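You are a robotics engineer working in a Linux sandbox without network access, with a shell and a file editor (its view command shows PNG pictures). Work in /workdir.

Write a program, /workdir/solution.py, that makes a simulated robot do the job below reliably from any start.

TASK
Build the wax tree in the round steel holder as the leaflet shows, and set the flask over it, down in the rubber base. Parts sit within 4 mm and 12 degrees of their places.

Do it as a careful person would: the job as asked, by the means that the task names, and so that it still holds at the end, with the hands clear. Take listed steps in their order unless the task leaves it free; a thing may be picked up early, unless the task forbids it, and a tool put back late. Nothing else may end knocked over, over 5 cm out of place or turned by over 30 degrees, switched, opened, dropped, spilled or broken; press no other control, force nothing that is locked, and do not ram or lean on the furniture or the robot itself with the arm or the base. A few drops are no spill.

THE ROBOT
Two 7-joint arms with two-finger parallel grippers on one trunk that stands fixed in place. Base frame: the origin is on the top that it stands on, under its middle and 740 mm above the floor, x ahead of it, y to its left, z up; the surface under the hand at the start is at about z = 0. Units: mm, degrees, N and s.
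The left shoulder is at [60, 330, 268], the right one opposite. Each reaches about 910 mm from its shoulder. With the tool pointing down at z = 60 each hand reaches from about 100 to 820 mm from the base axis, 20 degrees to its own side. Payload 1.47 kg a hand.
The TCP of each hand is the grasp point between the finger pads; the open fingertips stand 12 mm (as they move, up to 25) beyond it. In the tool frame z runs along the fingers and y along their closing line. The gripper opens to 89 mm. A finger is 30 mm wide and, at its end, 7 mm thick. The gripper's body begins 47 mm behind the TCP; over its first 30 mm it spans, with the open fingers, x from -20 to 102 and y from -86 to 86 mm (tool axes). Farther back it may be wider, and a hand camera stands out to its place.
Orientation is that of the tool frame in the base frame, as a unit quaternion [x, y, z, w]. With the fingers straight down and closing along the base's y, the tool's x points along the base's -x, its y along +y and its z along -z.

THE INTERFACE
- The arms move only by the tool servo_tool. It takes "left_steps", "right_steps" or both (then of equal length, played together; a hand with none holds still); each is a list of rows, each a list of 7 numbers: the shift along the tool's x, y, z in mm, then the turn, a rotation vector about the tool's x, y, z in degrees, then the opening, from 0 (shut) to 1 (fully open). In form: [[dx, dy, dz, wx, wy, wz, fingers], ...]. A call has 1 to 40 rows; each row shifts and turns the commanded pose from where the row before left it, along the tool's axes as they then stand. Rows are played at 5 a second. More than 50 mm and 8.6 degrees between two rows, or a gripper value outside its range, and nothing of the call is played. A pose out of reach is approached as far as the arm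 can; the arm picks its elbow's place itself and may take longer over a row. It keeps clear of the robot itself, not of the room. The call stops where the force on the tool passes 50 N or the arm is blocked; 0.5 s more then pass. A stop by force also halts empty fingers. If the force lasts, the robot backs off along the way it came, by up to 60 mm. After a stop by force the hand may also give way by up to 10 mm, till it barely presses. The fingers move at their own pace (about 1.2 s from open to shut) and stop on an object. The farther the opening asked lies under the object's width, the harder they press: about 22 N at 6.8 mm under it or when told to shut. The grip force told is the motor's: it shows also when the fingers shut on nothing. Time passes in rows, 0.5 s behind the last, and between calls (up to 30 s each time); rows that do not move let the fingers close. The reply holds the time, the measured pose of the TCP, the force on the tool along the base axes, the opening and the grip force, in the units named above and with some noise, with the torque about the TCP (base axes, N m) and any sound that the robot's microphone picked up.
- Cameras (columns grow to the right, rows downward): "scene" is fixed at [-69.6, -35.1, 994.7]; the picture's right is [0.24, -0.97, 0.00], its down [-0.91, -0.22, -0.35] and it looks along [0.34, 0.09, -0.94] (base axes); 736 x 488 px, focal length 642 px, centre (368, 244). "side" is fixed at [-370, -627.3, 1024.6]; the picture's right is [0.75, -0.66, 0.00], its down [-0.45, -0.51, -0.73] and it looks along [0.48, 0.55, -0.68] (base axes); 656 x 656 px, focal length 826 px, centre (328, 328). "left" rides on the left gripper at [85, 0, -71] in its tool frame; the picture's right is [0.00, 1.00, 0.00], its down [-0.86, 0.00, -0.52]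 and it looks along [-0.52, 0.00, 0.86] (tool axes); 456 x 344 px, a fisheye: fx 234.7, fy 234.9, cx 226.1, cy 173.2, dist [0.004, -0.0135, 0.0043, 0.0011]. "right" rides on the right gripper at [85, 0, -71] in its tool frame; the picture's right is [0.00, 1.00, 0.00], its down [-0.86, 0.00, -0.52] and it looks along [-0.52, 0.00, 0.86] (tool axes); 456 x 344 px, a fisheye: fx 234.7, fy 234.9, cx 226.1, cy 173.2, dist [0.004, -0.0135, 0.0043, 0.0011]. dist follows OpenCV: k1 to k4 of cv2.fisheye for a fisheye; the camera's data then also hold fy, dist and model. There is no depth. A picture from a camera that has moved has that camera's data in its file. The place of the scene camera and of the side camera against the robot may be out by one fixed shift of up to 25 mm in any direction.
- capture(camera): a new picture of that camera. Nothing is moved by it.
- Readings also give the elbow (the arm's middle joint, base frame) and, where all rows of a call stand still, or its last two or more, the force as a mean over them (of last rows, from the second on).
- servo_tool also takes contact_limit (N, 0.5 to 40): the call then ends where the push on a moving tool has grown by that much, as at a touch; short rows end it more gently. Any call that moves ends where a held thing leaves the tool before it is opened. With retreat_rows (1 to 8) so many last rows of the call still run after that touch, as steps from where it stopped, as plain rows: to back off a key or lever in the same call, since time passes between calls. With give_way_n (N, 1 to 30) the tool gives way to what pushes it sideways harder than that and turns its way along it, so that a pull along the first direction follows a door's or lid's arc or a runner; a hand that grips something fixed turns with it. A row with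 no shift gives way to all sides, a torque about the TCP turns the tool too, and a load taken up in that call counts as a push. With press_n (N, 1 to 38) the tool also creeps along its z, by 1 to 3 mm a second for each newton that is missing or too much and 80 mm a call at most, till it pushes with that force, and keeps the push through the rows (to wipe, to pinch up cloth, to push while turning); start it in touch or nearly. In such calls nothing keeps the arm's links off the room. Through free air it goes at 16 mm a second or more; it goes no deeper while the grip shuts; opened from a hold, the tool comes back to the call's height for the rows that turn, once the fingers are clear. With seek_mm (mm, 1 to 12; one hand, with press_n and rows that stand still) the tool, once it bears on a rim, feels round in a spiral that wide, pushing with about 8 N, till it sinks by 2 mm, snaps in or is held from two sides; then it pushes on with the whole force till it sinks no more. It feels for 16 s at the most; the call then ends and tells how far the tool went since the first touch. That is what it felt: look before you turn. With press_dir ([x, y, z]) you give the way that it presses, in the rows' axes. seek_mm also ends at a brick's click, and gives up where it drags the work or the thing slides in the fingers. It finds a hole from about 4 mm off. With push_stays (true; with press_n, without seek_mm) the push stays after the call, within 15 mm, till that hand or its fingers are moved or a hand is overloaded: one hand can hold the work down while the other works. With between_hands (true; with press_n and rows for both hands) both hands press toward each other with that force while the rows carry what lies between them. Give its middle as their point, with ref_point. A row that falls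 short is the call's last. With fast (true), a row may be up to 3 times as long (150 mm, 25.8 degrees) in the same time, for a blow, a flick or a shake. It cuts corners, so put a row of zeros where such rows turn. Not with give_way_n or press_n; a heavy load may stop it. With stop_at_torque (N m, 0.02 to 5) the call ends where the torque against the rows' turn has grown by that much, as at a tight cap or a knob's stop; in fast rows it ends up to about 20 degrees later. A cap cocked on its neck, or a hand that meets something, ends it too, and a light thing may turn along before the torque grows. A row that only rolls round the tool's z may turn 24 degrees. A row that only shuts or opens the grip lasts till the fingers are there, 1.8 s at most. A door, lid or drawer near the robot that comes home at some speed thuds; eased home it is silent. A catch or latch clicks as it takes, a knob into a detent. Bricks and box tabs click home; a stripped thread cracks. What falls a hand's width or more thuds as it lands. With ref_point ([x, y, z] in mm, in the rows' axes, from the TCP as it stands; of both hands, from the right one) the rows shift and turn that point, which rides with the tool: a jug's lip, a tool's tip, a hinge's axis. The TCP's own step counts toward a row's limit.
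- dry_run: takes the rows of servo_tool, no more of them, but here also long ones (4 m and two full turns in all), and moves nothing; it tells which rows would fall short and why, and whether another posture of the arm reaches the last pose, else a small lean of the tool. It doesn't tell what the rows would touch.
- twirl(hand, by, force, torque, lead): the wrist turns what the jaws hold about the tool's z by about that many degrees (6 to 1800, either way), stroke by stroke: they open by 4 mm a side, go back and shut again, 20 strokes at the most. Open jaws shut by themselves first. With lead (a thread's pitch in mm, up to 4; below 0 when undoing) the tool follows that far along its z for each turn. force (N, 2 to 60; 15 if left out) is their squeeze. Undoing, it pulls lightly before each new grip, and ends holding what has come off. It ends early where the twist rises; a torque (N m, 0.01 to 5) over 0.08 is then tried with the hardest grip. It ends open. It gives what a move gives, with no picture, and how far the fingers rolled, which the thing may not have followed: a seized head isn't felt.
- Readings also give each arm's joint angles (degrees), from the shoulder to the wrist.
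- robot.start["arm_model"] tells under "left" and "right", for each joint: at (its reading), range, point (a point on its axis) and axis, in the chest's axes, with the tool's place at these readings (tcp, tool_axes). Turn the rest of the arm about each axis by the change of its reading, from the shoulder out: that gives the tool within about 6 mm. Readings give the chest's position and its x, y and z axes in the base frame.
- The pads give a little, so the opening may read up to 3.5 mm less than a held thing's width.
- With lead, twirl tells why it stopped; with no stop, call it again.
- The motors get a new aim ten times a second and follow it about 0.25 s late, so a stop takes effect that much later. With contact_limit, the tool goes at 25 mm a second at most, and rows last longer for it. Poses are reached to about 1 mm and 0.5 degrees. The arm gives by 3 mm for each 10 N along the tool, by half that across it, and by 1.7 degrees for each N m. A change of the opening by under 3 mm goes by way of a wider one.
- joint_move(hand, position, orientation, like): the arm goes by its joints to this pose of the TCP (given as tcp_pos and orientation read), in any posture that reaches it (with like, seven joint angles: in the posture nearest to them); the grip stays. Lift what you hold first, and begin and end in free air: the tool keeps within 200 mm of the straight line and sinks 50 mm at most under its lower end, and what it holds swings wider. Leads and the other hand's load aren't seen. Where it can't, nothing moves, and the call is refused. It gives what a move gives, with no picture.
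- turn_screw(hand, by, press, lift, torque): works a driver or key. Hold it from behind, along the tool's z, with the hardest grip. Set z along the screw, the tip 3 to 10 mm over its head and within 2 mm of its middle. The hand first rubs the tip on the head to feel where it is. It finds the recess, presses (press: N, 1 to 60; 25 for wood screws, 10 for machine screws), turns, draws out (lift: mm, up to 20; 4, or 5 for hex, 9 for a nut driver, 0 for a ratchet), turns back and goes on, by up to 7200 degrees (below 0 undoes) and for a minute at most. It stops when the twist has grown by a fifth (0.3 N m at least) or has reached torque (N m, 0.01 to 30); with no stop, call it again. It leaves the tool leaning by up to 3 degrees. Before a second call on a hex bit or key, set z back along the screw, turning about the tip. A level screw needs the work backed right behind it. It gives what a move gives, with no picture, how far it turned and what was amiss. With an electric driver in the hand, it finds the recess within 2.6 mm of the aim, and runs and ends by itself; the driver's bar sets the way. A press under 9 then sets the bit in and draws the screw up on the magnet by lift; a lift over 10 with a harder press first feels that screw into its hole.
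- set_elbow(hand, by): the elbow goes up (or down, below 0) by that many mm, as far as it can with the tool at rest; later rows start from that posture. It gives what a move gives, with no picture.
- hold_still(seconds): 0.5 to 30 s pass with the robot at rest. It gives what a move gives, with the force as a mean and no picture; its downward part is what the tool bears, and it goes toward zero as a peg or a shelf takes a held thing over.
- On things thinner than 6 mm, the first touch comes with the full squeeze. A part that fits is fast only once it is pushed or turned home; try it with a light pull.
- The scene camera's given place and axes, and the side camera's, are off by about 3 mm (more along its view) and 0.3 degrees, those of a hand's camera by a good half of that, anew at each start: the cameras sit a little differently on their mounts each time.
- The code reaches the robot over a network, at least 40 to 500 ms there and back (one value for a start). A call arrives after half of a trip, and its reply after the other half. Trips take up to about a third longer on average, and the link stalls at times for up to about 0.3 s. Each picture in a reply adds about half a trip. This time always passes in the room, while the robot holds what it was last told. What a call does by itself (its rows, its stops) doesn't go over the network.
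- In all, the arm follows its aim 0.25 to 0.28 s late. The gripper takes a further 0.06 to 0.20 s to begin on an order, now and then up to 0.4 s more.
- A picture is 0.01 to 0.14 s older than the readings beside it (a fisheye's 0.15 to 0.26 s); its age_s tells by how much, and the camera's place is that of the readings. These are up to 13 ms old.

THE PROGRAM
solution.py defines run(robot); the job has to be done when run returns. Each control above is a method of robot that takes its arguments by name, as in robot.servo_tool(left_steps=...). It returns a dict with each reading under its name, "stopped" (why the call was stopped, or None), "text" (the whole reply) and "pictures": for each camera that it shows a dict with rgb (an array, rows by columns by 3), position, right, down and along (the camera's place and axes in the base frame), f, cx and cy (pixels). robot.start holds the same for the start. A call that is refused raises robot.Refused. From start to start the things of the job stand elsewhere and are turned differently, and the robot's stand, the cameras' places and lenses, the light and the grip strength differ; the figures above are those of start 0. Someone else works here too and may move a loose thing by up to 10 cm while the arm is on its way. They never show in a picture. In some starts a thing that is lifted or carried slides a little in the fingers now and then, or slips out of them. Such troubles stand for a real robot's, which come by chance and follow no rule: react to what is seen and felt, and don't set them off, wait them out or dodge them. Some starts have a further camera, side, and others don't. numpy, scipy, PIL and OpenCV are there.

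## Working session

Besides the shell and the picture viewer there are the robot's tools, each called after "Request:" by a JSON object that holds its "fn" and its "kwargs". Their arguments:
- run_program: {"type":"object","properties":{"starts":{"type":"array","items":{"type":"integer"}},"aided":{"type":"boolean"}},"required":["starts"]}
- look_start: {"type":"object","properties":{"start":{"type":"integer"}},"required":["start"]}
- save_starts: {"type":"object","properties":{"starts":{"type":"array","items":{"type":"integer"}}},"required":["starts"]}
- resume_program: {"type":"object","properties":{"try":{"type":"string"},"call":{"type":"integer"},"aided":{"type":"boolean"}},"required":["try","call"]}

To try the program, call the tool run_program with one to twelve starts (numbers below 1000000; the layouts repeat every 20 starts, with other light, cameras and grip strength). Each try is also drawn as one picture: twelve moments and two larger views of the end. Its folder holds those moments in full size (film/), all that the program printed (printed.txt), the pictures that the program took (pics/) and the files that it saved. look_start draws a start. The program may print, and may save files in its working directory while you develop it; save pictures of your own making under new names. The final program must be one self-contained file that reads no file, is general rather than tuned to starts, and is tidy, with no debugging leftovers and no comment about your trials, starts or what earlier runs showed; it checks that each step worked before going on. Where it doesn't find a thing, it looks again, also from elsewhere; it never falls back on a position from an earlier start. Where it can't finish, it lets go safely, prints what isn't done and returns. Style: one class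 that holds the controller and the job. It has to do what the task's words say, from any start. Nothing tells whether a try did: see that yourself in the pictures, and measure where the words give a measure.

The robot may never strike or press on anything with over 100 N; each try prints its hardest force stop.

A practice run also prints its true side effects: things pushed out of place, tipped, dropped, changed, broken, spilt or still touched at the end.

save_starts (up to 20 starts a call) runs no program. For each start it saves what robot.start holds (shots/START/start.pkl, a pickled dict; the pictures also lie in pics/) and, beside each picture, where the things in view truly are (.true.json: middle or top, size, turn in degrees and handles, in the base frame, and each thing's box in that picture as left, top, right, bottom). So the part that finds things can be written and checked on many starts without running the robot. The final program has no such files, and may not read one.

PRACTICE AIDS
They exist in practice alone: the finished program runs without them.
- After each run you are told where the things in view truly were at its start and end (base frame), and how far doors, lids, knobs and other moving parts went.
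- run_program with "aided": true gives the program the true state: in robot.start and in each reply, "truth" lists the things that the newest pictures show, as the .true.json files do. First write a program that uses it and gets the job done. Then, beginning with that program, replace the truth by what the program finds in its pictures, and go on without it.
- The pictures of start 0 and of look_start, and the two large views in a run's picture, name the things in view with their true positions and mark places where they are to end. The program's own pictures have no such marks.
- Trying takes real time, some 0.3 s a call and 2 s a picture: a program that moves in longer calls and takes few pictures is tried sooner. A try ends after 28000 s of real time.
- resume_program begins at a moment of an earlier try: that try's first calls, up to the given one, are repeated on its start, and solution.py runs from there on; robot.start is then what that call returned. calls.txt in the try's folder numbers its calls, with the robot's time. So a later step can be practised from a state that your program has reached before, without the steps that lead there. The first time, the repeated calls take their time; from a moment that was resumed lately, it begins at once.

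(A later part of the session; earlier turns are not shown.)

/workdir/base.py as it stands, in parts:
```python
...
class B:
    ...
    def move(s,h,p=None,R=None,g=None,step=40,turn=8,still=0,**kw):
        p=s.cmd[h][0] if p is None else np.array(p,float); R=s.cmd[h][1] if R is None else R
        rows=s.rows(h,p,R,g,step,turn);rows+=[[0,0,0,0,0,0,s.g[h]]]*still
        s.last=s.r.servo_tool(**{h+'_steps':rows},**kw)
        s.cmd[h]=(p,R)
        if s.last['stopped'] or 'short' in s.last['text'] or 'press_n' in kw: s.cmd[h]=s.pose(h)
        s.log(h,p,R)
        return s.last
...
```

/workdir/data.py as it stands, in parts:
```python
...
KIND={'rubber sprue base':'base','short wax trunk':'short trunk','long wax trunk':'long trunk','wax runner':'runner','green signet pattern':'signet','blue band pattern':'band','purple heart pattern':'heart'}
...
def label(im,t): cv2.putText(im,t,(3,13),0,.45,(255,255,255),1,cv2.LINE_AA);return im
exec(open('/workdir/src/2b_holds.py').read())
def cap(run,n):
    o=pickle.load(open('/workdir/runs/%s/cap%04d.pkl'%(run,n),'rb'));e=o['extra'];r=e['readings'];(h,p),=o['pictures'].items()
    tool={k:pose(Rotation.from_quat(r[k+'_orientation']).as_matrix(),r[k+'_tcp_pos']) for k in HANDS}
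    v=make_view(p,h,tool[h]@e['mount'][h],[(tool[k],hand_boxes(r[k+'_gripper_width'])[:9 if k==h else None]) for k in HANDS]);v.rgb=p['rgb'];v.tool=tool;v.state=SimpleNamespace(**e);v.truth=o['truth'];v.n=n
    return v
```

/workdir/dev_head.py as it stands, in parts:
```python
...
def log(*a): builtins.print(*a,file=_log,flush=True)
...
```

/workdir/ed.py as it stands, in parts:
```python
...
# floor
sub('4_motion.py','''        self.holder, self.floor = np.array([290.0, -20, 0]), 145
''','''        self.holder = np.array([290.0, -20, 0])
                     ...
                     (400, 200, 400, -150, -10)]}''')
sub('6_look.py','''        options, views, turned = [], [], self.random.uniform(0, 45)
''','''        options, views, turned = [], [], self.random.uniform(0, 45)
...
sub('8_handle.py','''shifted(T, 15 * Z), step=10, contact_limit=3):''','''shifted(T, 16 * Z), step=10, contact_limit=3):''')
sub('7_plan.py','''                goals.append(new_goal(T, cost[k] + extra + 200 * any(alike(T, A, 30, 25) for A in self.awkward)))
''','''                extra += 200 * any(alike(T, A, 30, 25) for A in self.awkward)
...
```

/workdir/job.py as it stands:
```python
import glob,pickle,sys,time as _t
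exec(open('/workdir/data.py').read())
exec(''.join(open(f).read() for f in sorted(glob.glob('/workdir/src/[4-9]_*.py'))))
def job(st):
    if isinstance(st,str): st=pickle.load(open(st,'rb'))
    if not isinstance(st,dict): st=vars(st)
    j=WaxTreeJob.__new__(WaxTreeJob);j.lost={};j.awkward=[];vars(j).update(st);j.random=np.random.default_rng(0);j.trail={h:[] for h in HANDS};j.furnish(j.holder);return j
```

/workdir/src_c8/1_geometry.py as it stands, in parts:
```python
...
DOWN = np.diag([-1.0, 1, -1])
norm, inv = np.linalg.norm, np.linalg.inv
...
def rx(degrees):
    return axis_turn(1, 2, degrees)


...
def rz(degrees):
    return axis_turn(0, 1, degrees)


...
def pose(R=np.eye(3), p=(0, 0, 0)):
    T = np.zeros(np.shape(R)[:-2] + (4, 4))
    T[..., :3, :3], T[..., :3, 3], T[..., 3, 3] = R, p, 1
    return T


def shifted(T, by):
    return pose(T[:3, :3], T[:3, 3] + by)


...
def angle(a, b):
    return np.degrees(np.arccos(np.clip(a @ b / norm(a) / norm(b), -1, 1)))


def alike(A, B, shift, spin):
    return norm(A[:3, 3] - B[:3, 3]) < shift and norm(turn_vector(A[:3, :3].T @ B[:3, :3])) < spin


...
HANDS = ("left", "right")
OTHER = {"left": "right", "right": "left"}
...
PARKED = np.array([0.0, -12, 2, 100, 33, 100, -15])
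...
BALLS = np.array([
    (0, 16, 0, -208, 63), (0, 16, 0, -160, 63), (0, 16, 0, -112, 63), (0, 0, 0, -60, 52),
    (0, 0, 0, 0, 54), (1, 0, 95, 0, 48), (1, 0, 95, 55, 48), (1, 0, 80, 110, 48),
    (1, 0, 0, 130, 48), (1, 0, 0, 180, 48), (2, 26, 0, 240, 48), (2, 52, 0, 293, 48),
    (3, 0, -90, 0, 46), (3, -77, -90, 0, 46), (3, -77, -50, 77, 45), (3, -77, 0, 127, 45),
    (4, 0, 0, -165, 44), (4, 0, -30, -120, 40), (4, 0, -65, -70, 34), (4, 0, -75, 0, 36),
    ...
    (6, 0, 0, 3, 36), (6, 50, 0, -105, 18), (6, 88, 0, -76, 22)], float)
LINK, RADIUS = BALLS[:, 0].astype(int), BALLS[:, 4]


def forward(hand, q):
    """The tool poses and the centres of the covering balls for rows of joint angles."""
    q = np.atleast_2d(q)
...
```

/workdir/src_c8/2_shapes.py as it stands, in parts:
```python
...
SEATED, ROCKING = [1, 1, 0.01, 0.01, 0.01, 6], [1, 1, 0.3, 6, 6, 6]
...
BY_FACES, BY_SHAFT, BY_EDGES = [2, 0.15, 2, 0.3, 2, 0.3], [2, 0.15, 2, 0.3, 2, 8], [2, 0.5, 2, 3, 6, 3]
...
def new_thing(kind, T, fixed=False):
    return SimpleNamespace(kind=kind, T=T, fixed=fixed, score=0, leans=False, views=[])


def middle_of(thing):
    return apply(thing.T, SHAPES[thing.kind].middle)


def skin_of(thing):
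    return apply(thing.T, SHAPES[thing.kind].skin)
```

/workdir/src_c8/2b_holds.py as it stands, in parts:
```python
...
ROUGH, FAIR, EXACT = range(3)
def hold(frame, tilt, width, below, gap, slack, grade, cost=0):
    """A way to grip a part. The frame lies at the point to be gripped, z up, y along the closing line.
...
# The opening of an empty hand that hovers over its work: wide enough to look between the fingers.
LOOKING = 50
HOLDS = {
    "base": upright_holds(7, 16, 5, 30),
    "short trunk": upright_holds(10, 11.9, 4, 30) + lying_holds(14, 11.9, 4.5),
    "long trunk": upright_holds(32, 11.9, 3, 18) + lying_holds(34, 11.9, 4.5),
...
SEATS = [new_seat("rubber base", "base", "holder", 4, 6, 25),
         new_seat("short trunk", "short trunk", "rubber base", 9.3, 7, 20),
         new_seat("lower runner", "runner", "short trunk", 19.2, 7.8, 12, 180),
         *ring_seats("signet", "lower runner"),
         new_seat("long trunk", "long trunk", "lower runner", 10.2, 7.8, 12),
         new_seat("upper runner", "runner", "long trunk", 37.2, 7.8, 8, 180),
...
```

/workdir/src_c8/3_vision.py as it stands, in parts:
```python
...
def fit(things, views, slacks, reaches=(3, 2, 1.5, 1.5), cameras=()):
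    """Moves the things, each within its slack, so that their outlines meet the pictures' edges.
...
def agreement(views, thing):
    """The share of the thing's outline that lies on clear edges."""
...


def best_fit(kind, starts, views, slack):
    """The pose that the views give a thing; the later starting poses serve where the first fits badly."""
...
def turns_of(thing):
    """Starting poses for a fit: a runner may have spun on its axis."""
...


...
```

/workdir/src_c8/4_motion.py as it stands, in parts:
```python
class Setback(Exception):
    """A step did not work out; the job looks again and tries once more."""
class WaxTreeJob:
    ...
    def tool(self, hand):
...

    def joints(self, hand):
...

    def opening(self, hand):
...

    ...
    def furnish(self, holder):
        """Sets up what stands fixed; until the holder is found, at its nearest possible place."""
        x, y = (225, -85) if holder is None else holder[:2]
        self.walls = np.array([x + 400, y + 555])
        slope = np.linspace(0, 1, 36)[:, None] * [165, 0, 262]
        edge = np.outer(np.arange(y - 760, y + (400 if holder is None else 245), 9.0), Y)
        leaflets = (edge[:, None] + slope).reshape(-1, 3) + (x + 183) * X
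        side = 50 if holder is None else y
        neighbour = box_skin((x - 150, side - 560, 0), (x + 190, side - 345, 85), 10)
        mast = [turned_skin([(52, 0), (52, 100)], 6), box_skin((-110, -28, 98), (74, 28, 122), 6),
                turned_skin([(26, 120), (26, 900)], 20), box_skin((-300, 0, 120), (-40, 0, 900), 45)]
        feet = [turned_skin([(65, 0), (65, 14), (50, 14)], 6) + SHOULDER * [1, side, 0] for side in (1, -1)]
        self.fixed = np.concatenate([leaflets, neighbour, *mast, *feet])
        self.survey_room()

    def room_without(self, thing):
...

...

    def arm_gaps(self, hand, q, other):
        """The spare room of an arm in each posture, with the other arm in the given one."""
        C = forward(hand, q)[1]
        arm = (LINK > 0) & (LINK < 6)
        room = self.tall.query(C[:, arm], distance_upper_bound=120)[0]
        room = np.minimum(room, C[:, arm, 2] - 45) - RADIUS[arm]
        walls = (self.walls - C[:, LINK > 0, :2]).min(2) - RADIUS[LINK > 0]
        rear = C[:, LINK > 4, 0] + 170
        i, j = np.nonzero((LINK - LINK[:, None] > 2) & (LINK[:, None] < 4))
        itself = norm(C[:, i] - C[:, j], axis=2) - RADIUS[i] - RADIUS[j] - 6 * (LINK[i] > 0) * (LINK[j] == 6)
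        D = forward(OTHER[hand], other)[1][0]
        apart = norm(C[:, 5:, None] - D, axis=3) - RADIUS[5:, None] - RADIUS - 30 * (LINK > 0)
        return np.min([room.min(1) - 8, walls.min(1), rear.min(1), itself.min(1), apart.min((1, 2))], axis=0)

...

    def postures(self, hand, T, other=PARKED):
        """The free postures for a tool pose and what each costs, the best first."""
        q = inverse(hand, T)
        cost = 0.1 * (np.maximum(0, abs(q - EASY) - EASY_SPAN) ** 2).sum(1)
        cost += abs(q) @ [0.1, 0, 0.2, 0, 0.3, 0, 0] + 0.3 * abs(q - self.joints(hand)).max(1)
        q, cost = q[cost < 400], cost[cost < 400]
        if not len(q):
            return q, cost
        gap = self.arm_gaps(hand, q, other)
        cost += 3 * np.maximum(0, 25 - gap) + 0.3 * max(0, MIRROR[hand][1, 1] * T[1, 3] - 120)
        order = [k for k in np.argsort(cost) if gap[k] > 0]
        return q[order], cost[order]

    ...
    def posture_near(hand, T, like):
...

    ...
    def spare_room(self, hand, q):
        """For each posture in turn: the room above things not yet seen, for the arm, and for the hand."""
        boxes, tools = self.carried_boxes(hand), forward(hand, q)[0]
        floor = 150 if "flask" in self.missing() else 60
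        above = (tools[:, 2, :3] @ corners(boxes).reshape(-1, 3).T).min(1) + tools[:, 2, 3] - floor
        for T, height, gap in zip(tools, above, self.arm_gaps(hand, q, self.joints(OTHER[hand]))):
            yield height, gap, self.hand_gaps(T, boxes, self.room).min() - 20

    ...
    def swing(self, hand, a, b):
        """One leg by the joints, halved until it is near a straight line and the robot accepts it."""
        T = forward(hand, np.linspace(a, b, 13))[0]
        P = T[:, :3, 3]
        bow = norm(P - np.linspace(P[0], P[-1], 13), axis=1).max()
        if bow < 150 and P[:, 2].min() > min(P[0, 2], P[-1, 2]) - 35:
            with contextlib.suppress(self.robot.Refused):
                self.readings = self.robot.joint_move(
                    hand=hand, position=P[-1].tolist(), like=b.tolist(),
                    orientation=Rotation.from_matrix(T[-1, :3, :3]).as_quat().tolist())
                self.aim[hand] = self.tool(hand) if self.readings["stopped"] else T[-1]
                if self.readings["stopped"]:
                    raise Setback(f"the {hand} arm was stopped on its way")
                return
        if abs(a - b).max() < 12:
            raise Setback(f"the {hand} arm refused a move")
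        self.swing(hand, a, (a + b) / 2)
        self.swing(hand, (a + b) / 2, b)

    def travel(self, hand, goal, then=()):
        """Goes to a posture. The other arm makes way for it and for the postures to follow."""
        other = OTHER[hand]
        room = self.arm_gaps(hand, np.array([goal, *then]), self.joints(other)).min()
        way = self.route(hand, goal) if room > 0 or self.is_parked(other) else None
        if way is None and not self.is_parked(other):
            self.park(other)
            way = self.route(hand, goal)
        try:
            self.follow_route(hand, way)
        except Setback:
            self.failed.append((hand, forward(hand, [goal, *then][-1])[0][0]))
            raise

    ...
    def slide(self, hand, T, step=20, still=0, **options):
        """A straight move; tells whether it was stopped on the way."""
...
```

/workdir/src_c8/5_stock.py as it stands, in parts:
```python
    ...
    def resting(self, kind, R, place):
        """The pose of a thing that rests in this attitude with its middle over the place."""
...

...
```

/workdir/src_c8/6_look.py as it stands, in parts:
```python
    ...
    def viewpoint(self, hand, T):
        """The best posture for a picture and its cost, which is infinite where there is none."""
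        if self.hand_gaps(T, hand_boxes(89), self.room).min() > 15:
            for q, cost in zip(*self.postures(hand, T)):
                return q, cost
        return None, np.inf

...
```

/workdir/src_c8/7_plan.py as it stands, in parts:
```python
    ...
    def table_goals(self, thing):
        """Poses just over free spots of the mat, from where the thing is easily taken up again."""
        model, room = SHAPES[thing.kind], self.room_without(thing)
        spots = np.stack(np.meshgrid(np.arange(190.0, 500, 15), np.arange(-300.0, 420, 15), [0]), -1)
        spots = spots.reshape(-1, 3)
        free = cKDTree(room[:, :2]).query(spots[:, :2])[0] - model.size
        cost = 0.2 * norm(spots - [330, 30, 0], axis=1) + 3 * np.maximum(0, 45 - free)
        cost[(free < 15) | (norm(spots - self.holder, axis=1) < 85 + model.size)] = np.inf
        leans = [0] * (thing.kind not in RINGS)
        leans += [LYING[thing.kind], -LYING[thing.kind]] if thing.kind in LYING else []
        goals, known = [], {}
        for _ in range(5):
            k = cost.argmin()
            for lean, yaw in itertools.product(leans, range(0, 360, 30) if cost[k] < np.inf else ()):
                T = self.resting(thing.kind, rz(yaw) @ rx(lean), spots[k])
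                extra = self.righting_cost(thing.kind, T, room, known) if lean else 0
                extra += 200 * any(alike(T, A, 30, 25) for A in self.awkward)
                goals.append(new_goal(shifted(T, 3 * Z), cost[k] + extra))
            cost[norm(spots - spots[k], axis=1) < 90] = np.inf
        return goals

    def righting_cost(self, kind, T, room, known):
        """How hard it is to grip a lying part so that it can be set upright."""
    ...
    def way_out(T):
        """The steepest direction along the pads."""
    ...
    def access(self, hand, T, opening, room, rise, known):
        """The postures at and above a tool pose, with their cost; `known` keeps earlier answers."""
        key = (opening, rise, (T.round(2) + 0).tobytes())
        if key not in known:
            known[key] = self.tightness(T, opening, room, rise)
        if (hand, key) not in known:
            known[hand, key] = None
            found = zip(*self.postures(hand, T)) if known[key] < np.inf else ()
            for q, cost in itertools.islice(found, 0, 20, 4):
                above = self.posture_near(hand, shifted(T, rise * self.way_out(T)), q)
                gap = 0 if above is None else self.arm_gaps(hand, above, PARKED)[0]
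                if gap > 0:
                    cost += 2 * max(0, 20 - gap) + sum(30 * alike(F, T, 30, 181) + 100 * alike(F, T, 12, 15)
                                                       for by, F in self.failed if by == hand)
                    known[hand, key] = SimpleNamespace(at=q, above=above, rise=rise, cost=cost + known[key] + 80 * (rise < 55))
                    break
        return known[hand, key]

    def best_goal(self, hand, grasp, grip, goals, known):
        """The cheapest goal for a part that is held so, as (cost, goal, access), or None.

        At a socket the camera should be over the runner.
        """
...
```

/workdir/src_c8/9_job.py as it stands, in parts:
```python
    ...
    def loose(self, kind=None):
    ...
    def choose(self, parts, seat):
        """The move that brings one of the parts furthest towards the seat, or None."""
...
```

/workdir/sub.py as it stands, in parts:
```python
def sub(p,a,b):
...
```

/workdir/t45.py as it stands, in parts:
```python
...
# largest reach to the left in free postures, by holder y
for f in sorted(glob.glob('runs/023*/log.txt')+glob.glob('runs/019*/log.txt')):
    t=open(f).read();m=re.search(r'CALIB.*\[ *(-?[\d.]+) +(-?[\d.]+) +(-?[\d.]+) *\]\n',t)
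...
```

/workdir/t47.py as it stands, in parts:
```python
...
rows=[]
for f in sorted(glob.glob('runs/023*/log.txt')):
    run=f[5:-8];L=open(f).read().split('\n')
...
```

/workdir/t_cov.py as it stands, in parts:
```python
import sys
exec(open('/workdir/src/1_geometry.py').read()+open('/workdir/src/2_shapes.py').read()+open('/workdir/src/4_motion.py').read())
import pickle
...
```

View /workdir/v/l.png

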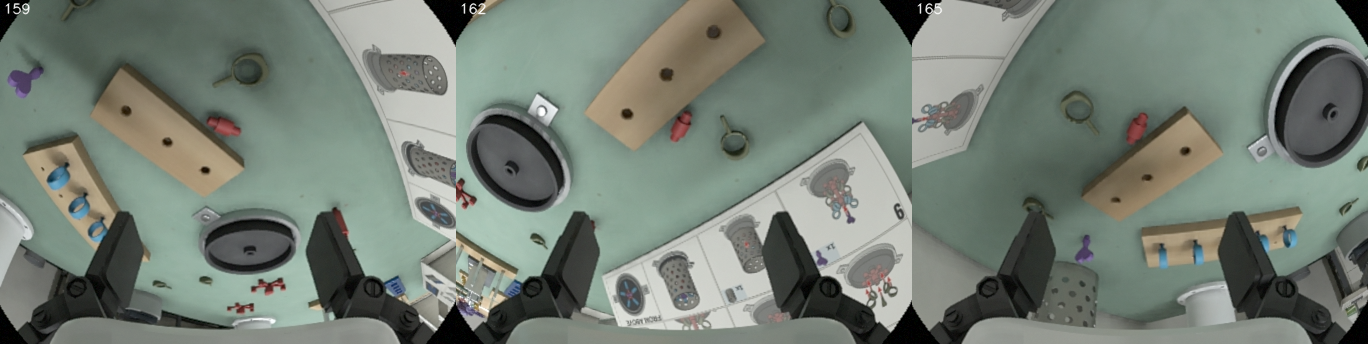

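```bash
cd /workdir && cat t49.py; for p in "rubber base" "short trunk" "lower runner" "long trunk" "upper runner" heart flask; do echo "== $p"; python t49.py "$p" 019 023 | cut -c1-150; done; cat ex33.py
```

```text
import re,glob,sys,numpy as np
out={}
for f in sorted(sum([glob.glob('runs/%s*/log.txt'%r) for r in sys.argv[2:]],[])):
    L=open(f).read().split('\n')
    for i,l in enumerate(L):
        m=re.match(r' INSERT #(\d+) (.*?) (left|right)',l)
        if not m or not re.search(sys.argv[1],m[2]): continue
        e=next((k for k in range(i,len(L)) if 'LETGO' in L[k] or 'SETBACK' in L[k]),None)
        if e is None or 'LETGO' not in L[e]: continue
        off=np.array(re.search(r'off \[(.*?)\]',L[e])[1].split(),float)
        S=[re.search(r'servo . \[(.*?)\] F \[(.*?)\] w ([\d.]+) L([\d.]*) ?(\w*)',x) for x in L[i:e]];S=[x for x in S if x]
        P=np.array([x[1].split() for x in S],float);P=P-P[-1]+off
        ag=[re.search(r'agree ([\d.]+)',x)[1] for x in L[i:e+12] if 'agree' in x][:3]
        s=' '.join('%s:%.1f%s'%(x[4][:-2],p[2],'' if x[5]=='TOUCH' else '!' if x[5] else '~') for x,p in zip(S,P) if '.' in x[4])
        k0=[k for k,x in enumerate(S) if '.' in x[4]][0]
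        out.setdefault(m[2],[]).append('%s %s | xy0 %s end %s %s'%(f[6:-8].replace('_start','/'),s,P[k0,:2].round(1),off[:2],' '.join(ag)))
for k,v in out.items(): print(k);print('\n'.join(re.sub(' +',' ',x) for x in v))
== rubber base
rubber base
19/0 3:-0.1 | xy0 [-0.2 -0.4] end [-0.2 -0.4] 0.77 0.71
19/10 3:-0.1 | xy0 [-0.1 0.2] end [-0.1 0.2] 0.86 0.67
19/11 3:2.0 5:0.0 | xy0 [ 0.6 -0.5] end [ 0.7 -0.5] 0.82 0.71
19/2 3:0.1 | xy0 [0.5 0.4] end [0.5 0.4] 0.85 0.61
19/3 3:0.2 | xy0 [ 0.1 -0.1] end [ 0.1 -0.1] 0.86 0.74
19/4 3:3.4 5:1.2 8:0.1 | xy0 [ 0.9 -0.2] end [0.6 0.2] 0.79 0.70
19/5 3:7.0 5:4.2 8:3.0 25:2.1 25:2.1 3:5.8 5:3.8 8:3.6 25:3.1 25:2.9 3:2.2 5:2.2 8:2.1 25:2.2 25:2.0 | xy0 [-0.6 -0.7] end [-1.1 -0.5] 0.41 0.23
19/6 3:0.5 | xy0 [ 0.7 -0.1] end [ 0.7 -0.1] 0.83 0.75
19/7 3:-0.1 | xy0 [-0.2 0.8] end [-0.2 0.8] 0.75 0.66
19/8 3:1.5 5:1.5 8:0.2 | xy0 [-0.9 0.4] end [-0.4 0.9] 0.76 0.54
19/9 3:0.0 | xy0 [-0.1 -0.3] end [-0.1 -0.3] 0.80 0.67
23/11 3:0.0 | xy0 [0.6 0.4] end [0.6 0.4] 0.81 0.63
23/12 3:1.1 5:0.2 | xy0 [0. 0.7] end [-0.6 0.4] 0.83 0.54
23/13 3:-0.1 | xy0 [0.2 0.3] end [0.2 0.3] 0.80 0.77
23/15 3:2.1 5:1.3 8:1.3 25:0.0! | xy0 [ 0.3 -0.6] end [ 0.6 -0.2] 0.90 0.73
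23/16 3:0.9 | xy0 [0.6 0.4] end [0.6 0.4] 0.75 0.77
23/17 3:0.2 | xy0 [-0.2 0.3] end [-0.2 0.3] 0.77 0.68
23/18 3:0.3 | xy0 [0.5 0.2] end [0.5 0.2] 0.91 0.61
23/19 3:1.1 5:0.1 | xy0 [0.8 1. ] end [0.9 0. ] 0.85 0.52
23/3 3:0.2 | xy0 [-0.5 -0.5] end [-0.5 -0.5] 0.89 0.66
23/4 3:1.2 5:0.1 | xy0 [ 0. -0.5] end [ 0.5 -0.4] 0.83 0.71
23/5 3:1.9 5:0.3 | xy0 [0.8 0.3] end [0.8 0.1] 0.90 0.55
== short trunk
short trunk
19/0 3:3.9 5:3.8 8:-0.7~ | xy0 [-0.4 -0.4] end [-0.6 -0.2] 0.21 0.66 0.60
19/10 3:4.5 5:4.5 8:3.9 20:-1.2~ | xy0 [0. 0.9] end [0.4 0.3] 0.24 0.59 0.53
19/11 3:4.5 5:4.2 8:3.6 20:-0.8~ | xy0 [ 0. -0.1] end [ 0.7 -0.5] 0.32 0.72 0.62
19/2 3:4.6 5:4.6 8:4.4 20:-3.2~ | xy0 [-0.7 -0.4] end [ 0. -0.7] 0.54 0.68 0.46
19/3 3:5.9 5:5.6 8:4.3 20:-1.2~ | xy0 [0.4 0. ] end [-0. -0.5] 0.35 0.77 0.49
19/4 3:4.3 5:4.2 8:3.8 20:-0.9~ | xy0 [-0.4 -1.3] end [-0.4 -0.8] 0.27 0.75 0.64
19/6 3:4.1 5:4.1 8:-0.7 | xy0 [-0.1 0.1] end [0.1 0.1] 0.06 0.50 0.51
19/7 3:4.6 5:4.9 8:4.8 20:4.6 20:4.2 3:3.8 5:3.7 8:3.6 20:3.8 20:3.2 3:3.8 5:-0.9~ | xy0 [ 0.2 -0.5] end [-1.2 -0.5] 0.22 0.74 0.66
19/8 3:5.5 5:5.4 8:5.4 20:-0.1~ | xy0 [ 0.6 -0.2] end [ 1.1 -1.4] 0.63 0.69 0.73
19/9 3:4.1 5:-0.7~ | xy0 [ 0.3 -0.2] end [ 0.6 -0.3] 0.35 0.66 0.60
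23/11 3:3.8 5:-0.7 | xy0 [-0.2 0.1] end [-0.1 -0.8] 0.28 0.75 0.53
23/13 3:5.7 5:5.0 8:4.7 20:3.1 20:2.2 3:5.3 5:5.3 8:5.3 20:4.3 20:3.9 3:-1.0~ | xy0 [-0.4 0.2] end [-1.9 -0.6] 0.22 0.74 0.62
23/15 3:4.0 5:3.9 8:-0.9 | xy0 [0.1 0.4] end [-0.2 0.4] 0.32 0.76 0.84
23/16 3:5.7 5:5.7 8:5.7 20:4.5 20:4.3 3:4.6 5:4.6 8:4.6 20:3.1 20:2.8~ 3:2.8 5:2.8 8:2.8 20:0.8~ | xy0 [ 0.1 -0.6] end [-1.6 -1.6] 0.19 0.65 0.04
23/16 3:5.2 5:4.2 8:-0.6 | xy0 [ 0.1 -0. ] end [0.1 0.1] 0.48 0.52 0.38
23/17 3:5.6 5:5.7 8:5.6 20:2.0~ 20:-4.2~ | xy0 [-0.3 -0.6] end [ 0.2 -3.9] 0.63 0.73 0.41
23/18 3:6.1 5:6.0 8:5.9 20:2.4~ 20:-5.5! | xy0 [ 1. -0.9] end [ 1.7 -4.6] 0.31 0.56 0.42
23/19 3:5.4 5:5.1 8:4.3 20:-3.0~ | xy0 [0.3 0.7] end [0.2 0.3] 0.11 0.64 0.49
23/3 3:4.0 5:-0.6~ | xy0 [-0.4 -0.4] end [1. 0.1] 0.32 0.70 0.56
23/4 3:4.7 5:4.7 8:4.6 20:3.7 20:3.8 3:4.8 5:4.7 8:4.7 20:4.3 20:4.3 3:2.3 5:-2.3 | xy0 [-0.2 -0.4] end [-1.3 -0.7] 0.36 0.73 0.66
23/5 3:-0.6~ | xy0 [-0.4 1. ] end [-0.4 1. ] 0.59 0.62 0.70
== lower runner
lower runner
19/0 3:5.3 5:-0.2 | xy0 [ 0.2 -0.7] end [ 0.4 -0.5] 0.61 0.57 0.66
19/10 3:0.2 | xy0 [0.4 0. ] end [ 0.4 -0. ] 0.54 0.00 0.73
19/11 3:4.7 5:-0.1~ | xy0 [ 1.1 -1.1] end [ 0.9 -0.3] 0.47 0.40 0.62
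19/2 3:0.1 | xy0 [-0.3 0. ] end [-0.3 -0. ] 0.65 0.42 0.49
19/3 3:5.2 5:-0.1~ | xy0 [0.5 0. ] end [0.4 0.3] 0.68 0.65 0.77
19/4 3:4.4 5:-0.3~ | xy0 [-0.4 -0.5] end [-0.6 -0.1] 0.65 0.69 0.71
19/6 3:7.2 5:7.1 8:6.9 12:4.7 12:3.8 3:3.7 5:3.7 8:3.8 12:3.0 12:2.8 3:-0.3~ | xy0 [-0.6 0.3] end [0.2 0.5] 0.25 0.53 0.50
19/7 3:0.0 | xy0 [-0.1 0.4] end [-0.1 0.4] 0.64 0.33 0.66
19/8 3:6.3 5:0.0~ | xy0 [ 1.1 -0.9] end [ 1. -0.6] 0.69 0.57 0.67
19/9 3:4.8 5:0.0 | xy0 [ 0.5 -0.1] end [ 0.6 -0.1] 0.52 0.00 0.64
23/11 3:0.1 | xy0 [ 0. -0.3] end [ 0. -0.3] 0.47 0.52 0.62
23/13 3:-0.5 | xy0 [0.6 0.2] end [0.6 0.2] 0.78 0.34 0.57
23/15 3:4.8 5:-0.4~ | xy0 [-0. 0.4] end [ 0.2 -0.4] 0.75 0.48 0.71
23/16 3:4.9 5:4.3 8:-0.5~ | xy0 [-0.6 -0.4] end [-0.7 0.3] 0.58 0.84 0.66
23/17 3:8.3 5:8.1 3:5.9 5:5.2 8:0.3~ | xy0 [ 0.4 -0.5] end [ 0.8 -1. ] 0.58 0.46 0.60
23/18 3:4.0 5:3.3 8:2.0~ 12:-1.2~ | xy0 [ 0.4 -0.4] end [ 2.7 -0.7] 0.71 0.49 0.13
23/19 3:0.0~ | xy0 [-1. -0.2] end [-1. -0.2] 0.56 0.78 0.72
23/3 3:5.9 5:5.6 8:4.2 12:-0.3~ | xy0 [0.1 0.5] end [0. 1.4] 0.62 0.63 0.76
23/4 3:5.6 5:-0.2 | xy0 [ 1.2 -0.1] end [-0.1 -0.1] 0.65 0.58 0.73
23/5 3:0.1~ | xy0 [ 0.6 -0.2] end [ 0.6 -0.2] 0.81 0.56 0.50
== long trunk
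long trunk
19/0 3:-0.4 | xy0 [0.4 0. ] end [ 0.4 -0. ] 0.38 0.62 0.47
19/10 3:-0.3 | xy0 [ 0.4 -0.6] end [ 0.4 -0.6] 0.67 0.57 0.61
19/11 3:-0.1 | xy0 [ 0.3 -1.1] end [ 0.3 -1.1] 0.66 0.68 0.58
19/2 3:-0.3~ | xy0 [-0.3 -0.5] end [-0.3 -0.5] 0.49 0.69 0.61
19/6 3:0.1 | xy0 [1.1 0.5] end [1.1 0.5] 0.59 0.59 0.34
19/7 3:-0.4 | xy0 [-0.3 -0.1] end [-0.3 -0.1] 0.44 0.49 0.33
19/8 3:-0.4 | xy0 [0.2 0.7] end [0.2 0.7] 0.59 0.49 0.45
19/9 3:-0.3 | xy0 [-0.2 0.3] end [-0.2 0.3] 0.47 0.79 0.58
23/11 3:-0.3 | xy0 [-0.3 -0.6] end [-0.3 -0.6] 0.46 0.67 0.57
23/15 3:-0.5~ | xy0 [0.6 0.4] end [0.6 0.4] 0.53 0.69 0.54
23/16 3:-0.4 | xy0 [-0.8 -0.4] end [-0.8 -0.4] 0.47 0.50 0.33
23/4 3:-0.4 | xy0 [ 0. -0.5] end [-0. -0.5] 0.49 0.77 0.40
23/5 3:0.4~ | xy0 [-0.2 -1.4] end [-0.2 -1.4] 0.60 0.83 0.52
== upper runner
upper runner
19/0 3:0.1 | xy0 [ 1. -0.6] end [ 1. -0.6] 0.75 0.28 0.54
19/10 3:0.3~ | xy0 [1. 0.7] end [1. 0.7] 0.80 0.44 0.63
19/11 3:0.5 | xy0 [0.8 0.5] end [0.8 0.5] 0.66 0.58 0.72
19/2 3:0.4~ | xy0 [-0.1 0.1] end [-0.1 0.1] 0.67 0.35 0.46
19/6 3:0.5 | xy0 [0.5 0.9] end [0.5 0.9] 0.88 0.21 0.60
19/7 3:0.1 | xy0 [-0.1 -0.5] end [-0.1 -0.5] 0.79 0.31 0.58
19/8 3:0.5 | xy0 [ 0.7 -1.3] end [ 0.7 -1.3] 0.84 0.47 0.59
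19/9 3:0.7 | xy0 [0.3 0.2] end [0.3 0.2] 0.64 0.24 0.61
23/11 3:0.3 | xy0 [-0.2 0.2] end [-0.2 0.2] 0.70 0.50 0.72
23/15 3:0.2 | xy0 [0.9 0.4] end [0.9 0.4] 0.77 0.38 0.60
23/16 3:0.4~ | xy0 [0.3 0.9] end [0.3 0.9] 0.47 0.00 0.51
23/4 3:0.6 | xy0 [-0.1 -0.3] end [-0.1 -0.3] 0.63 0.31 0.47
23/5 3:7.6 5:7.7 3:0.7 | xy0 [ 0.6 -1.1] end [1.6 0.5] 0.81 0.61 0.68
== heart
heart
19/0 3:0.1~ | xy0 [ 1.1 -0.6] end [ 1.1 -0.6] 0.14 0.61 0.62
19/10 3:0.3 | xy0 [0.3 0.5] end [0.3 0.5] 0.60 0.53 0.56
19/2 3:0.3 | xy0 [ 0. -1.3] end [ 0. -1.3] 0.38 0.69 0.67
19/6 3:8.3 5:8.1 3:8.5 5:8.4 3:0.5 | xy0 [0.3 0.1] end [-2.6 -0.3] 0.18 0.54 0.75
19/7 3:0.3 | xy0 [-0.2 1. ] end [-0.2 1. ] 0.21 0.50 0.58
19/8 3:0.4 | xy0 [ 0.1 -1.1] end [ 0.1 -1.1] 0.65 0.51 0.64
19/9 3:0.0 | xy0 [0. 0.1] end [-0. 0.1] 0.35 0.61 0.63
23/11 3:0.8 | xy0 [0.4 0.6] end [0.4 0.6] 0.37 0.68 0.70
23/15 3:0.7 | xy0 [0.9 0.1] end [0.9 0.1] 0.51 0.64 0.59
23/16 3:0.1~ | xy0 [-0.9 0. ] end [-0.9 0. ] 0.11 0.72 0.54
23/4 3:0.4 | xy0 [ 0.9 -0.5] end [ 0.9 -0.5] 0.31 0.67 0.70
23/5 3:0.7 | xy0 [0.9 1. ] end [0.9 1. ] 0.68 0.51 0.58
== flask
flask
19/0 3:12.5 5:12.0 8:1.0 20:-0.5~ | xy0 [1.3 0.2] end [0.4 0.7] 0.52 0.48
19/10 3:12.5 5:0.4 | xy0 [-0.5 -0.4] end [-0.3 -0.1] 0.62 0.45
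19/2 3:0.8 | xy0 [-0.7 0.1] end [-0.7 0.1] 0.57 0.56
19/6 3:12.0 5:11.8 8:10.7 20:0.1~ | xy0 [-0.5 0.6] end [ 0. -0.6] 0.46 0.38
19/7 3:12.1 5:12.0 8:11.7 20:-0.2~ | xy0 [-0.1 0.3] end [1.5 0.2] 0.67 0.50
19/8 3:12.5 5:11.1 8:-0.1~ | xy0 [0.6 0.5] end [ 1.2 -0.5] 0.60 0.63
19/9 3:13.1 5:12.6 8:12.6 20:0.2~ | xy0 [0.7 0.9] end [-0.1 0.5] 0.60 0.53
23/11 3:0.5 | xy0 [0.4 0.4] end [0.4 0.4] 0.62 0.67
23/15 3:0.7 | xy0 [ 0.4 -0.2] end [ 0.4 -0.2] 0.52 0.49
23/16 3:16.7 5:16.4 3:16.2 5:15.8 3:16.5 5:16.2 3:5.1 5:4.8 8:4.8 20:4.4~ 20:1.9~ 3:12.8 5:2.1 8:2.0~ 20:1.8~ 20:-2.4~ | xy0 [-0.8 0.9] end [ 0.9 -2.4
23/4 3:4.0 5:3.6 8:3.5 20:3.3~ 20:1.5~ | xy0 [ 2.5 -0.9] end [ 2.9 -6.1] 0.48 0.49
23/5 3:3.4 5:3.2 8:2.9 20:2.7~ 20:2.3~ 3:8.3 5:2.6 8:2.6 20:2.3~ 20:1.9~ | xy0 [-0.4 -0.3] end [ 3.1 -2.7] 0.43 0.47
def _work(j):
    h='left';load=j.load[h];seat=SEATS[1];load.setbacks=0
    j.tree['rubber base'].T[:2,3]=j.holder[:2]
    _,goal,way=j.best_goal(h,load.hold,load.T,j.seat_goals(seat),{})
    j.travel(h,way.above,[way.at]);T=goal.T@inv(load.T);foot=load.T[:3,3]
    def tr(tag):
        j.look(h);t={u['name']:u for u in j.robot.truth}
        a=t.get('short wax trunk');b=t.get('rubber sprue base')
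        log('@',tag,'foot',(j.foot(h)-goal.T[:3,3]).round(1),'w',j.opening(h),'trunk',a and (np.array(a['centre'])-j.foot(h)-13.5*Z,a['tilt']),'base',b and b['centre'])
    for off in ([0,0],[1.5,0],[0,1.5],[-1.5,0],[0,-1.5],[2,-2],[-2,2],[2.5,0],[0,-2.5],[-2.5,0]):
        j.steer(h,shifted(T,[*off,goal.depth+2.5]),foot);tr('over %s'%off)
        j.slide(h,shifted(j.aim[h],-(goal.depth+4)*Z),step=.6,contact_limit=3);log('@  touch',(j.foot(h)-goal.T[:3,3]).round(1))
        if j.foot(h)[2]-goal.T[2,3]>1:
            t0=j.robot.t
            j.readings=j.robot.servo_tool(**{h+'_steps':[[0]*7]*5},press_n=8,seek_mm=3);j.aim[h]=j.tool(h)
            log('@  seek %.1fs'%(j.robot.t-t0),(j.foot(h)-goal.T[:3,3]).round(1),[l for l in j.readings['text'].split('\n') if not l.startswith(('left_','right_','chest','time'))][:3])
        tr(' in')
        j.slide(h,shifted(j.aim[h],14*Z),step=2)
WaxTreeJob.work=_work
```

```bash
cd /workdir && cat > e1.py <<'E'
from sub import sub
# --- arms: wall room, jaw opening in the self-collision test, wrapped postures
sub('1_geometry.py','''LINK, RADIUS = BALLS[:, 0].astype(int), BALLS[:, 4]
''','''LINK, RADIUS = BALLS[:, 0].astype(int), BALLS[:, 4]
FINGERS = (LINK == 6) & (BALLS[:, 3] > 0)
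# The shoulder and the upper arm bulge beyond their balls, and keep farther from a wall.
WALL_RADIUS = RADIUS + np.select([(LINK == 1) & (BALLS[:, 2] > 0), LINK < 3], [55, 27], 0)
''')
sub('4_motion.py','np.array([x + 400, y + 555])','np.array([x + 400, y + 553])')
sub('4_motion.py','''    def arm_gaps(self, hand, q, other):
        """The spare room of an arm in each posture, with the other arm in the given one."""''',
'''    def arm_gaps(self, hand, q, other, opening):
        """The spare room of an arm in each posture, with the other arm in the given one."""''')
sub('4_motion.py','''.min(2) - RADIUS[LINK > 0]
''','''.min(2) - WALL_RADIUS[LINK > 0]
''')
sub('4_motion.py','''- 6 * (LINK[i] > 0) * (LINK[j] == 6)
''','''- 6 * (LINK[i] > 0) * (LINK[j] == 6)
        itself -= FINGERS[j] * max(0, 0.65 * (opening - 28))
''')
sub('4_motion.py','''    def postures(self, hand, T, other=PARKED):''','''    def postures(self, hand, T, opening):''')
sub('4_motion.py','''        cost += abs(q) @ [0.1''','''        cost += 0.1 * np.maximum(0, abs(q[:, 0] + q[:, 2]) - 115) ** 2
        cost += abs(q) @ [0.1''')
sub('4_motion.py','''        gap = self.arm_gaps(hand, q, other)
''','''        gap = self.arm_gaps(hand, q, PARKED, opening)
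''')
sub('4_motion.py','''        for T, height, gap in zip(tools, above, self.arm_gaps(hand, q, self.joints(OTHER[hand]))):
''','''        gaps = self.arm_gaps(hand, q, self.joints(OTHER[hand]), self.opening(hand))
        for T, height, gap in zip(tools, above, gaps):
''')
sub('4_motion.py','''self.joints(other)).min()
''','''self.joints(other), 0).min()
''')
sub('4_motion.py','''        """One leg by the joints, halved until it is near a straight line and the robot accepts it."""
        T = forward(hand, np.linspace(a, b, 13))[0]
        P = T[:, :3, 3]
        bow = norm(P - np.linspace(P[0], P[-1], 13), axis=1).max()
        if bow < 150 and P[:, 2].min() > min(P[0, 2], P[-1, 2]) - 35:
''','''        """One leg by the joints, halved until it is near a straight line and the robot accepts it."""
        T = forward(hand, np.linspace(a, b, 13))[0]
        P = T[:, :3, 3]
        bow = norm(P - np.linspace(P[0], P[-1], 13), axis=1).max()
        if bow < 50 and P[:, 2].min() > min(P[0, 2], P[-1, 2]) - 35:
''')
sub('4_motion.py','''        if abs(a - b).max() < 12:
            raise Setback(f"the {hand} arm refused a move")
        self.swing(hand, a, (a + b) / 2)
        self.swing(hand, (a + b) / 2, b)
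''','''        if abs(a - b).max() > 16:
            self.swing(hand, a, (a + b) / 2)
            self.swing(hand, (a + b) / 2, b)
        elif self.slide(hand, T[-1]) or not alike(self.tool(hand), T[-1], 5, 3):
            raise Setback(f"the {hand} arm refused a move")
''')
sub('6_look.py','zip(*self.postures(hand, T))','zip(*self.postures(hand, T, 89))')
# --- access
sub('7_plan.py','''        if (hand, key) not in known:
            known[hand, key] = None
            found = zip(*self.postures(hand, T)) if known[key] < np.inf else ()
            for q, cost in itertools.islice(found, 0, 20, 4):
                above = self.posture_near(hand, shifted(T, rise * self.way_out(T)), q)
                gap = 0 if above is None else self.arm_gaps(hand, above, PARKED)[0]
                if gap > 0:
                    cost += 2 * max(0, 20 - gap) + sum(30 * alike(F, T, 30, 181) + 100 * alike(F, T, 12, 15)
                                                       for by, F in self.failed if by == hand)
                    known[hand, key] = SimpleNamespace(at=q, above=above, rise=rise, cost=cost + known[key] + 80 * (rise < 55))
                    break
        return known[hand, key]
''','''        if (hand, key) not in known:
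            known[hand, key] = self.approach(hand, T, opening, rise, known[key]) if known[key] < np.inf else None
        return known[hand, key]

    def approach(self, hand, T, opening, rise, extra):
        """Close to its own foot the arm hovers a little behind the pose. Poses that have failed are shunned."""
        failures = [F for by, F in self.failed if by == hand and alike(F, T, 30, 181)]
        repeats = sum(alike(F, T, 12, 15) for F in failures)
        extra += 30 * len(failures) + 100 * repeats + 80 * (rise < 55)
        found = list(zip(*self.postures(hand, T, opening)))[:20:4] if repeats < 2 else ()
        for back, (q, cost) in itertools.product((0, 24), found):
            above = self.posture_near(hand, shifted(T, (rise - 0.7 * back) * self.way_out(T) - back * T[:3, 2]), q)
            gap = 0 if above is None else self.arm_gaps(hand, above, PARKED, LOOKING)[0]
            if gap > 0:
                return SimpleNamespace(at=q, above=above, rise=rise, cost=cost + extra + back + 2 * max(0, 20 - gap))
        return None
''')
sub('7_plan.py','''        for _ in range(5):
            k = cost.argmin()
            for lean, yaw in itertools.product(leans, range(0, 360, 30) if cost[k] < np.inf else ()):
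                T = self.resting(thing.kind, rz(yaw) @ rx(lean), spots[k])
                extra = self.righting_cost(thing.kind, T, room, known) if lean else 0
                extra += 200 * any(alike(T, A, 30, 25) for A in self.awkward)
''','''        attitudes = [rx(lean) for lean in leans] + [DOWN @ thing.T[:3, :3]] * (thing.hold is not None)
        for _ in range(5):
            k = cost.argmin()
            for (n, R), yaw in itertools.product(enumerate(attitudes), range(0, 360, 30) if cost[k] < np.inf else ()):
                T = self.resting(thing.kind, rz(yaw) @ R, spots[k])
                extra = 900 if n == len(leans) else leans[n] and self.righting_cost(thing.kind, T, room, known)
                extra += 200 * any(alike(T, A, 30, 25) for A in self.awkward)
''')
sub('2_shapes.py','leans=False, views=[])','leans=False, views=[], hold=None)')
open('src/7_plan.py','a').write('''
    def plan_drag(self, thing):
        """Where a fingertip can be set on a lying part to draw it into the open, or None."""
        room, skin, known, moves = self.room_without(thing), skin_of(thing), {}, []
        others = cKDTree(room[room[:, 2] > skin[:, 2].min() + 1.5, :2])
        top = np.array([*middle_of(thing)[:2], skin[:, 2].max()])
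        for way in rz(np.arange(0, 360, 20)) @ X:
            free = [others.query((skin + far * way)[:, :2])[0].min() for far in (0, 4, 10, 20, 30, DRAG)]
            if min(free) > min(free[0], 2) - 0.5:
                cost = 0.2 * norm(top + DRAG * way - MAT_MIDDLE) - min(free[-1], 50)
                moves.append((cost + self.random.uniform(0, 6), DRAG * way))
        for _, shift in sorted(moves, key=lambda move: move[0])[:4]:
            options = []
            for hand, yaw, tilt in itertools.product(HANDS, range(0, 360, 30), (0, 30, -30, 50, -50)):
                touch = hold(pose(rz(yaw), top), tilt, 0, 0, 0, BY_EDGES, ROUGH)
                ways = [self.access(hand, shifted(inv(touch.grip), s), 0, room, 35, known) for s in (0, shift)]
                if all(ways) and abs(ways[0].at - ways[1].at).max() < 30:
                    options.append(SimpleNamespace(thing=thing, hand=hand, hold=touch, way=ways[0], shift=shift,
                                                   cost=ways[0].cost + ways[1].cost))
            if options:
                return min(options, key=lambda option: option.cost)
        return None
''')
sub('7_plan.py','0.2 * norm(spots - [330, 30, 0], axis=1)','0.2 * norm(spots - MAT_MIDDLE, axis=1)')
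sub('2b_holds.py','''LOOKING = 50
''','''LOOKING = 50
# Where both hands work most easily, and how far a part is drawn that lies too close to something.
MAT_MIDDLE, DRAG = np.array([330, 30, 0]), 40
''')
E
python e1.py && cat > t54.py <<'E'
exec(open('/workdir/job.py').read())
for run,n in (('023_start3',557),('023_start13',428),('023_start17',385),('023_start19',332),('023_start12',166),('023_start5',579),('023_start5',241)):
    j=job('runs/%s/state%04d.pkl'%(run,n))
    for t in j.things: t.hold=None
    seat=[s for s in SEATS if s.name not in j.tree][0]
    t=_t.time();m=j.choose(j.loose(seat.kind),seat)
    if m is None: m=j.plan_drag(j.loose(seat.kind)[0]);print('drag',m and m.shift)
    h,w=m.hand,m.way
    print(run,h,round(m.cost),m.hold.cost,middle_of(m.thing).round(),'%.1fs'%(_t.time()-t))
    for q in (w.above,w.at): print('   ',q.round(),forward(h,q)[0][0][:3,3].round(),j.arm_gaps(h,q,PARKED,29).round())
E
OMP_NUM_THREADS=1 python t54.py
```

```text
023_start3 left 278 30 [137. 250.   4.] 2.9s
    [ 51. -33.  42. 170.   1.  71. -33.] [129. 231.  86.] [2.]
    [ 41. -18.  49. 174.  -6.  54. -24.] [135. 245.  30.] [8.]
023_start13 right 252 30 [ 225. -121.    4.] 7.6s
    [  72.  -38.  -20.  178.  128.   -0. -147.] [ 223. -126.   85.] [13.]
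    [  45.  -16.    2.  177.  140.   24. -160.] [ 223. -126.   30.] [25.]
023_start17 left 235 30 [169. 296.   4.] 11.0s
    [ 35. -19.  10. 165.  -9.  73. -14.] [178. 278.  86.] [16.]
    [ 34.  -8.   9. 169. -14.  58.  -9.] [171. 291.  30.] [7.]
023_start19 right 261 134 [75. 76.  4.] 45.5s
    [ 27.  26.  52. 121.   6.  64.  39.] [74. 80. 90.] [32.]
    [ 32.  34.  47. 121.   1.  56.  40.] [72. 84. 36.] [24.]
drag [ 20.   -34.64   0.  ]
023_start12 left 190 0 [429. 171.   6.] 22.6s
    [ 33.  20.  -2. 117. -14.  70. -21.] [429. 172.  76.] [125.]
    [ 31.  24.  -1. 118. -15.  65. -20.] [429. 172.  41.] [90.]
drag [37.59 13.68  0.  ]
023_start5 left 291 0 [75. 21.  4.] 15.7s
    [ -23.   42.   78.  147.    2.   51. -120.] [85. 21. 73.] [31.]
    [ -16.   45.   69.  146.   -1.   46. -122.] [85. 21. 38.] [41.]
023_start5 left 200 76 [  4. 200.  13.] 5.4s
    [ 68. -24.  20. 165.  23.  75.  10.] [  6. 196.  94.] [11.]
    [ 67. -10.  22. 167.  24.  60.   9.] [  6. 196.  39.] [11.]
```

```bash
cd /workdir && cat > t55.py <<'E'
exec(open('/workdir/job.py').read())
import re
res={}
for f in sorted(glob.glob('runs/019*/log.txt')+glob.glob('runs/023*/log.txt')):
    run=f[5:-8]
    for m in re.finditer(r' CONFIRM #(\d+) (short trunk|long trunk|lower runner|upper runner|heart|rubber base) \[\'([\d.]+)\'\]',open(f).read()):
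        v=cap(run,int(m[1]));p=v.state.tree[m[2]]
        T=best_fit(p.kind,turns_of(p),[v],SEATED);a0=agreement([v],new_thing(p.kind,T))
        t=new_thing(p.kind,T);fit([t],[v],[ROCKING],(5,4,3,2,1.5))
        tr=[u for u in v.truth if KIND.get(u['name'])==p.kind and norm(np.array(u['centre'])-middle_of(p))<25]
        res.setdefault(m[2],[]).append('%s:%.2f/%.0f/%.1f(%s)'%(run[1:].replace('_start','/'),a0,angle(t.T[:3,2],Z),norm(T[:2,3]-v.state.holder[:2]),tr[0]['tilt'] if tr else '?'))
for k,r in res.items(): print(k,' '.join(r))
E
OMP_NUM_THREADS=1 python t55.py; grep -h "has moved" runs/0[12]*/log.txt | sed 's/.*the //' | sort | uniq -c
```

```text
rubber base 19/0:0.71/2/1.4(0) 19/10:0.67/2/1.3(0) 19/11:0.71/2/1.4(0) 19/2:0.61/2/0.9(0) 19/3:0.74/1/1.4(0) 19/4:0.70/1/1.4(0) 19/5:0.23/6/1.6(2) 19/6:0.75/1/1.5(0) 19/7:0.66/3/0.3(0) 19/8:0.54/3/1.8(0) 19/9:0.67/2/1.6(0) 23/11:0.63/3/0.4(0) 23/12:0.54/3/1.2(0) 23/13:0.77/1/1.2(0) 23/15:0.73/2/1.3(0) 23/16:0.77/1/1.4(0) 23/17:0.68/2/1.7(0) 23/18:0.61/2/1.7(0) 23/19:0.52/3/1.5(0) 23/3:0.66/2/1.3(0) 23/4:0.71/1/1.7(0) 23/5:0.55/3/1.4(0)
short trunk 19/0:0.60/3/1.1(0) 19/10:0.53/3/1.9(0) 19/11:0.62/3/1.4(0) 19/2:0.46/7/1.9(0) 19/3:0.49/8/0.7(0) 19/4:0.64/4/0.1(0) 19/6:0.51/7/4.4(0) 19/7:0.66/3/0.6(0) 19/8:0.73/3/0.5(0) 19/9:0.60/2/1.9(0) 23/11:0.53/5/0.6(0) 23/13:0.62/3/0.6(0) 23/15:0.84/2/1.8(0) 23/16:0.04/6/2.1(123) 23/16:0.38/3/1.4(180) 23/17:0.41/14/1.3(18) 23/18:0.42/20/3.4(36) 23/19:0.49/4/1.7(0) 23/3:0.56/5/1.0(0) 23/4:0.66/2/0.5(0) 23/5:0.70/3/1.0(0)
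lower runner 19/0:0.66/1/1.5(0) 19/10:0.73/1/1.1(0) 19/11:0.62/1/1.3(0) 19/2:0.49/1/0.9(0) 19/3:0.77/0/0.5(0) 19/4:0.71/1/1.5(0) 19/6:0.50/2/2.8(0) 19/7:0.66/0/1.6(0) 19/8:0.67/1/0.6(0) 19/9:0.64/0/1.1(0) 23/11:0.62/0/1.2(0) 23/13:0.57/0/0.9(0) 23/15:0.71/0/1.4(0) 23/16:0.66/1/0.9(0) 23/17:0.60/1/0.9(0) 23/18:0.13/7/4.3(39) 23/19:0.72/0/1.5(0) 23/3:0.76/0/1.9(0) 23/4:0.73/1/1.7(0) 23/5:0.50/1/1.0(0)
long trunk 19/0:0.47/3/1.6(0) 19/10:0.61/0/1.9(0) 19/11:0.58/2/2.3(0) 19/2:0.61/3/1.6(0) 19/6:0.34/5/4.7(0) 19/7:0.33/3/1.6(0) 19/8:0.45/3/0.9(0) 19/9:0.58/2/1.0(0) 23/11:0.57/2/1.1(0) 23/15:0.54/2/1.2(0) 23/16:0.33/3/2.3(0) 23/4:0.40/4/0.8(0) 23/5:0.52/4/0.9(0)
upper runner 19/0:0.54/0/1.3(0) 19/10:0.63/1/1.2(0) 19/11:0.72/0/0.7(0) 19/2:0.46/1/1.2(0) 19/6:0.60/1/2.4(0) 19/7:0.58/1/0.5(0) 19/8:0.59/1/1.0(0) 19/9:0.61/1/1.0(0) 23/11:0.72/0/1.1(0) 23/15:0.60/1/1.7(0) 23/16:0.51/3/1.2(0) 23/4:0.47/0/0.4(0) 23/5:0.68/0/1.5(0)
heart 19/0:0.62/3/0.3(2) 19/10:0.56/5/1.9(1) 19/2:0.67/4/1.2(1) 19/6:0.75/1/2.9(2) 19/7:0.58/9/0.6(1) 19/8:0.64/6/2.1(2) 19/9:0.63/3/0.7(2) 23/11:0.70/4/1.6(2) 23/15:0.59/5/1.7(1) 23/16:0.54/7/1.0(2) 23/4:0.70/4/0.8(1) 23/5:0.58/8/1.3(1)
      2 base has moved
      3 flask has moved
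     10 signet has moved
```

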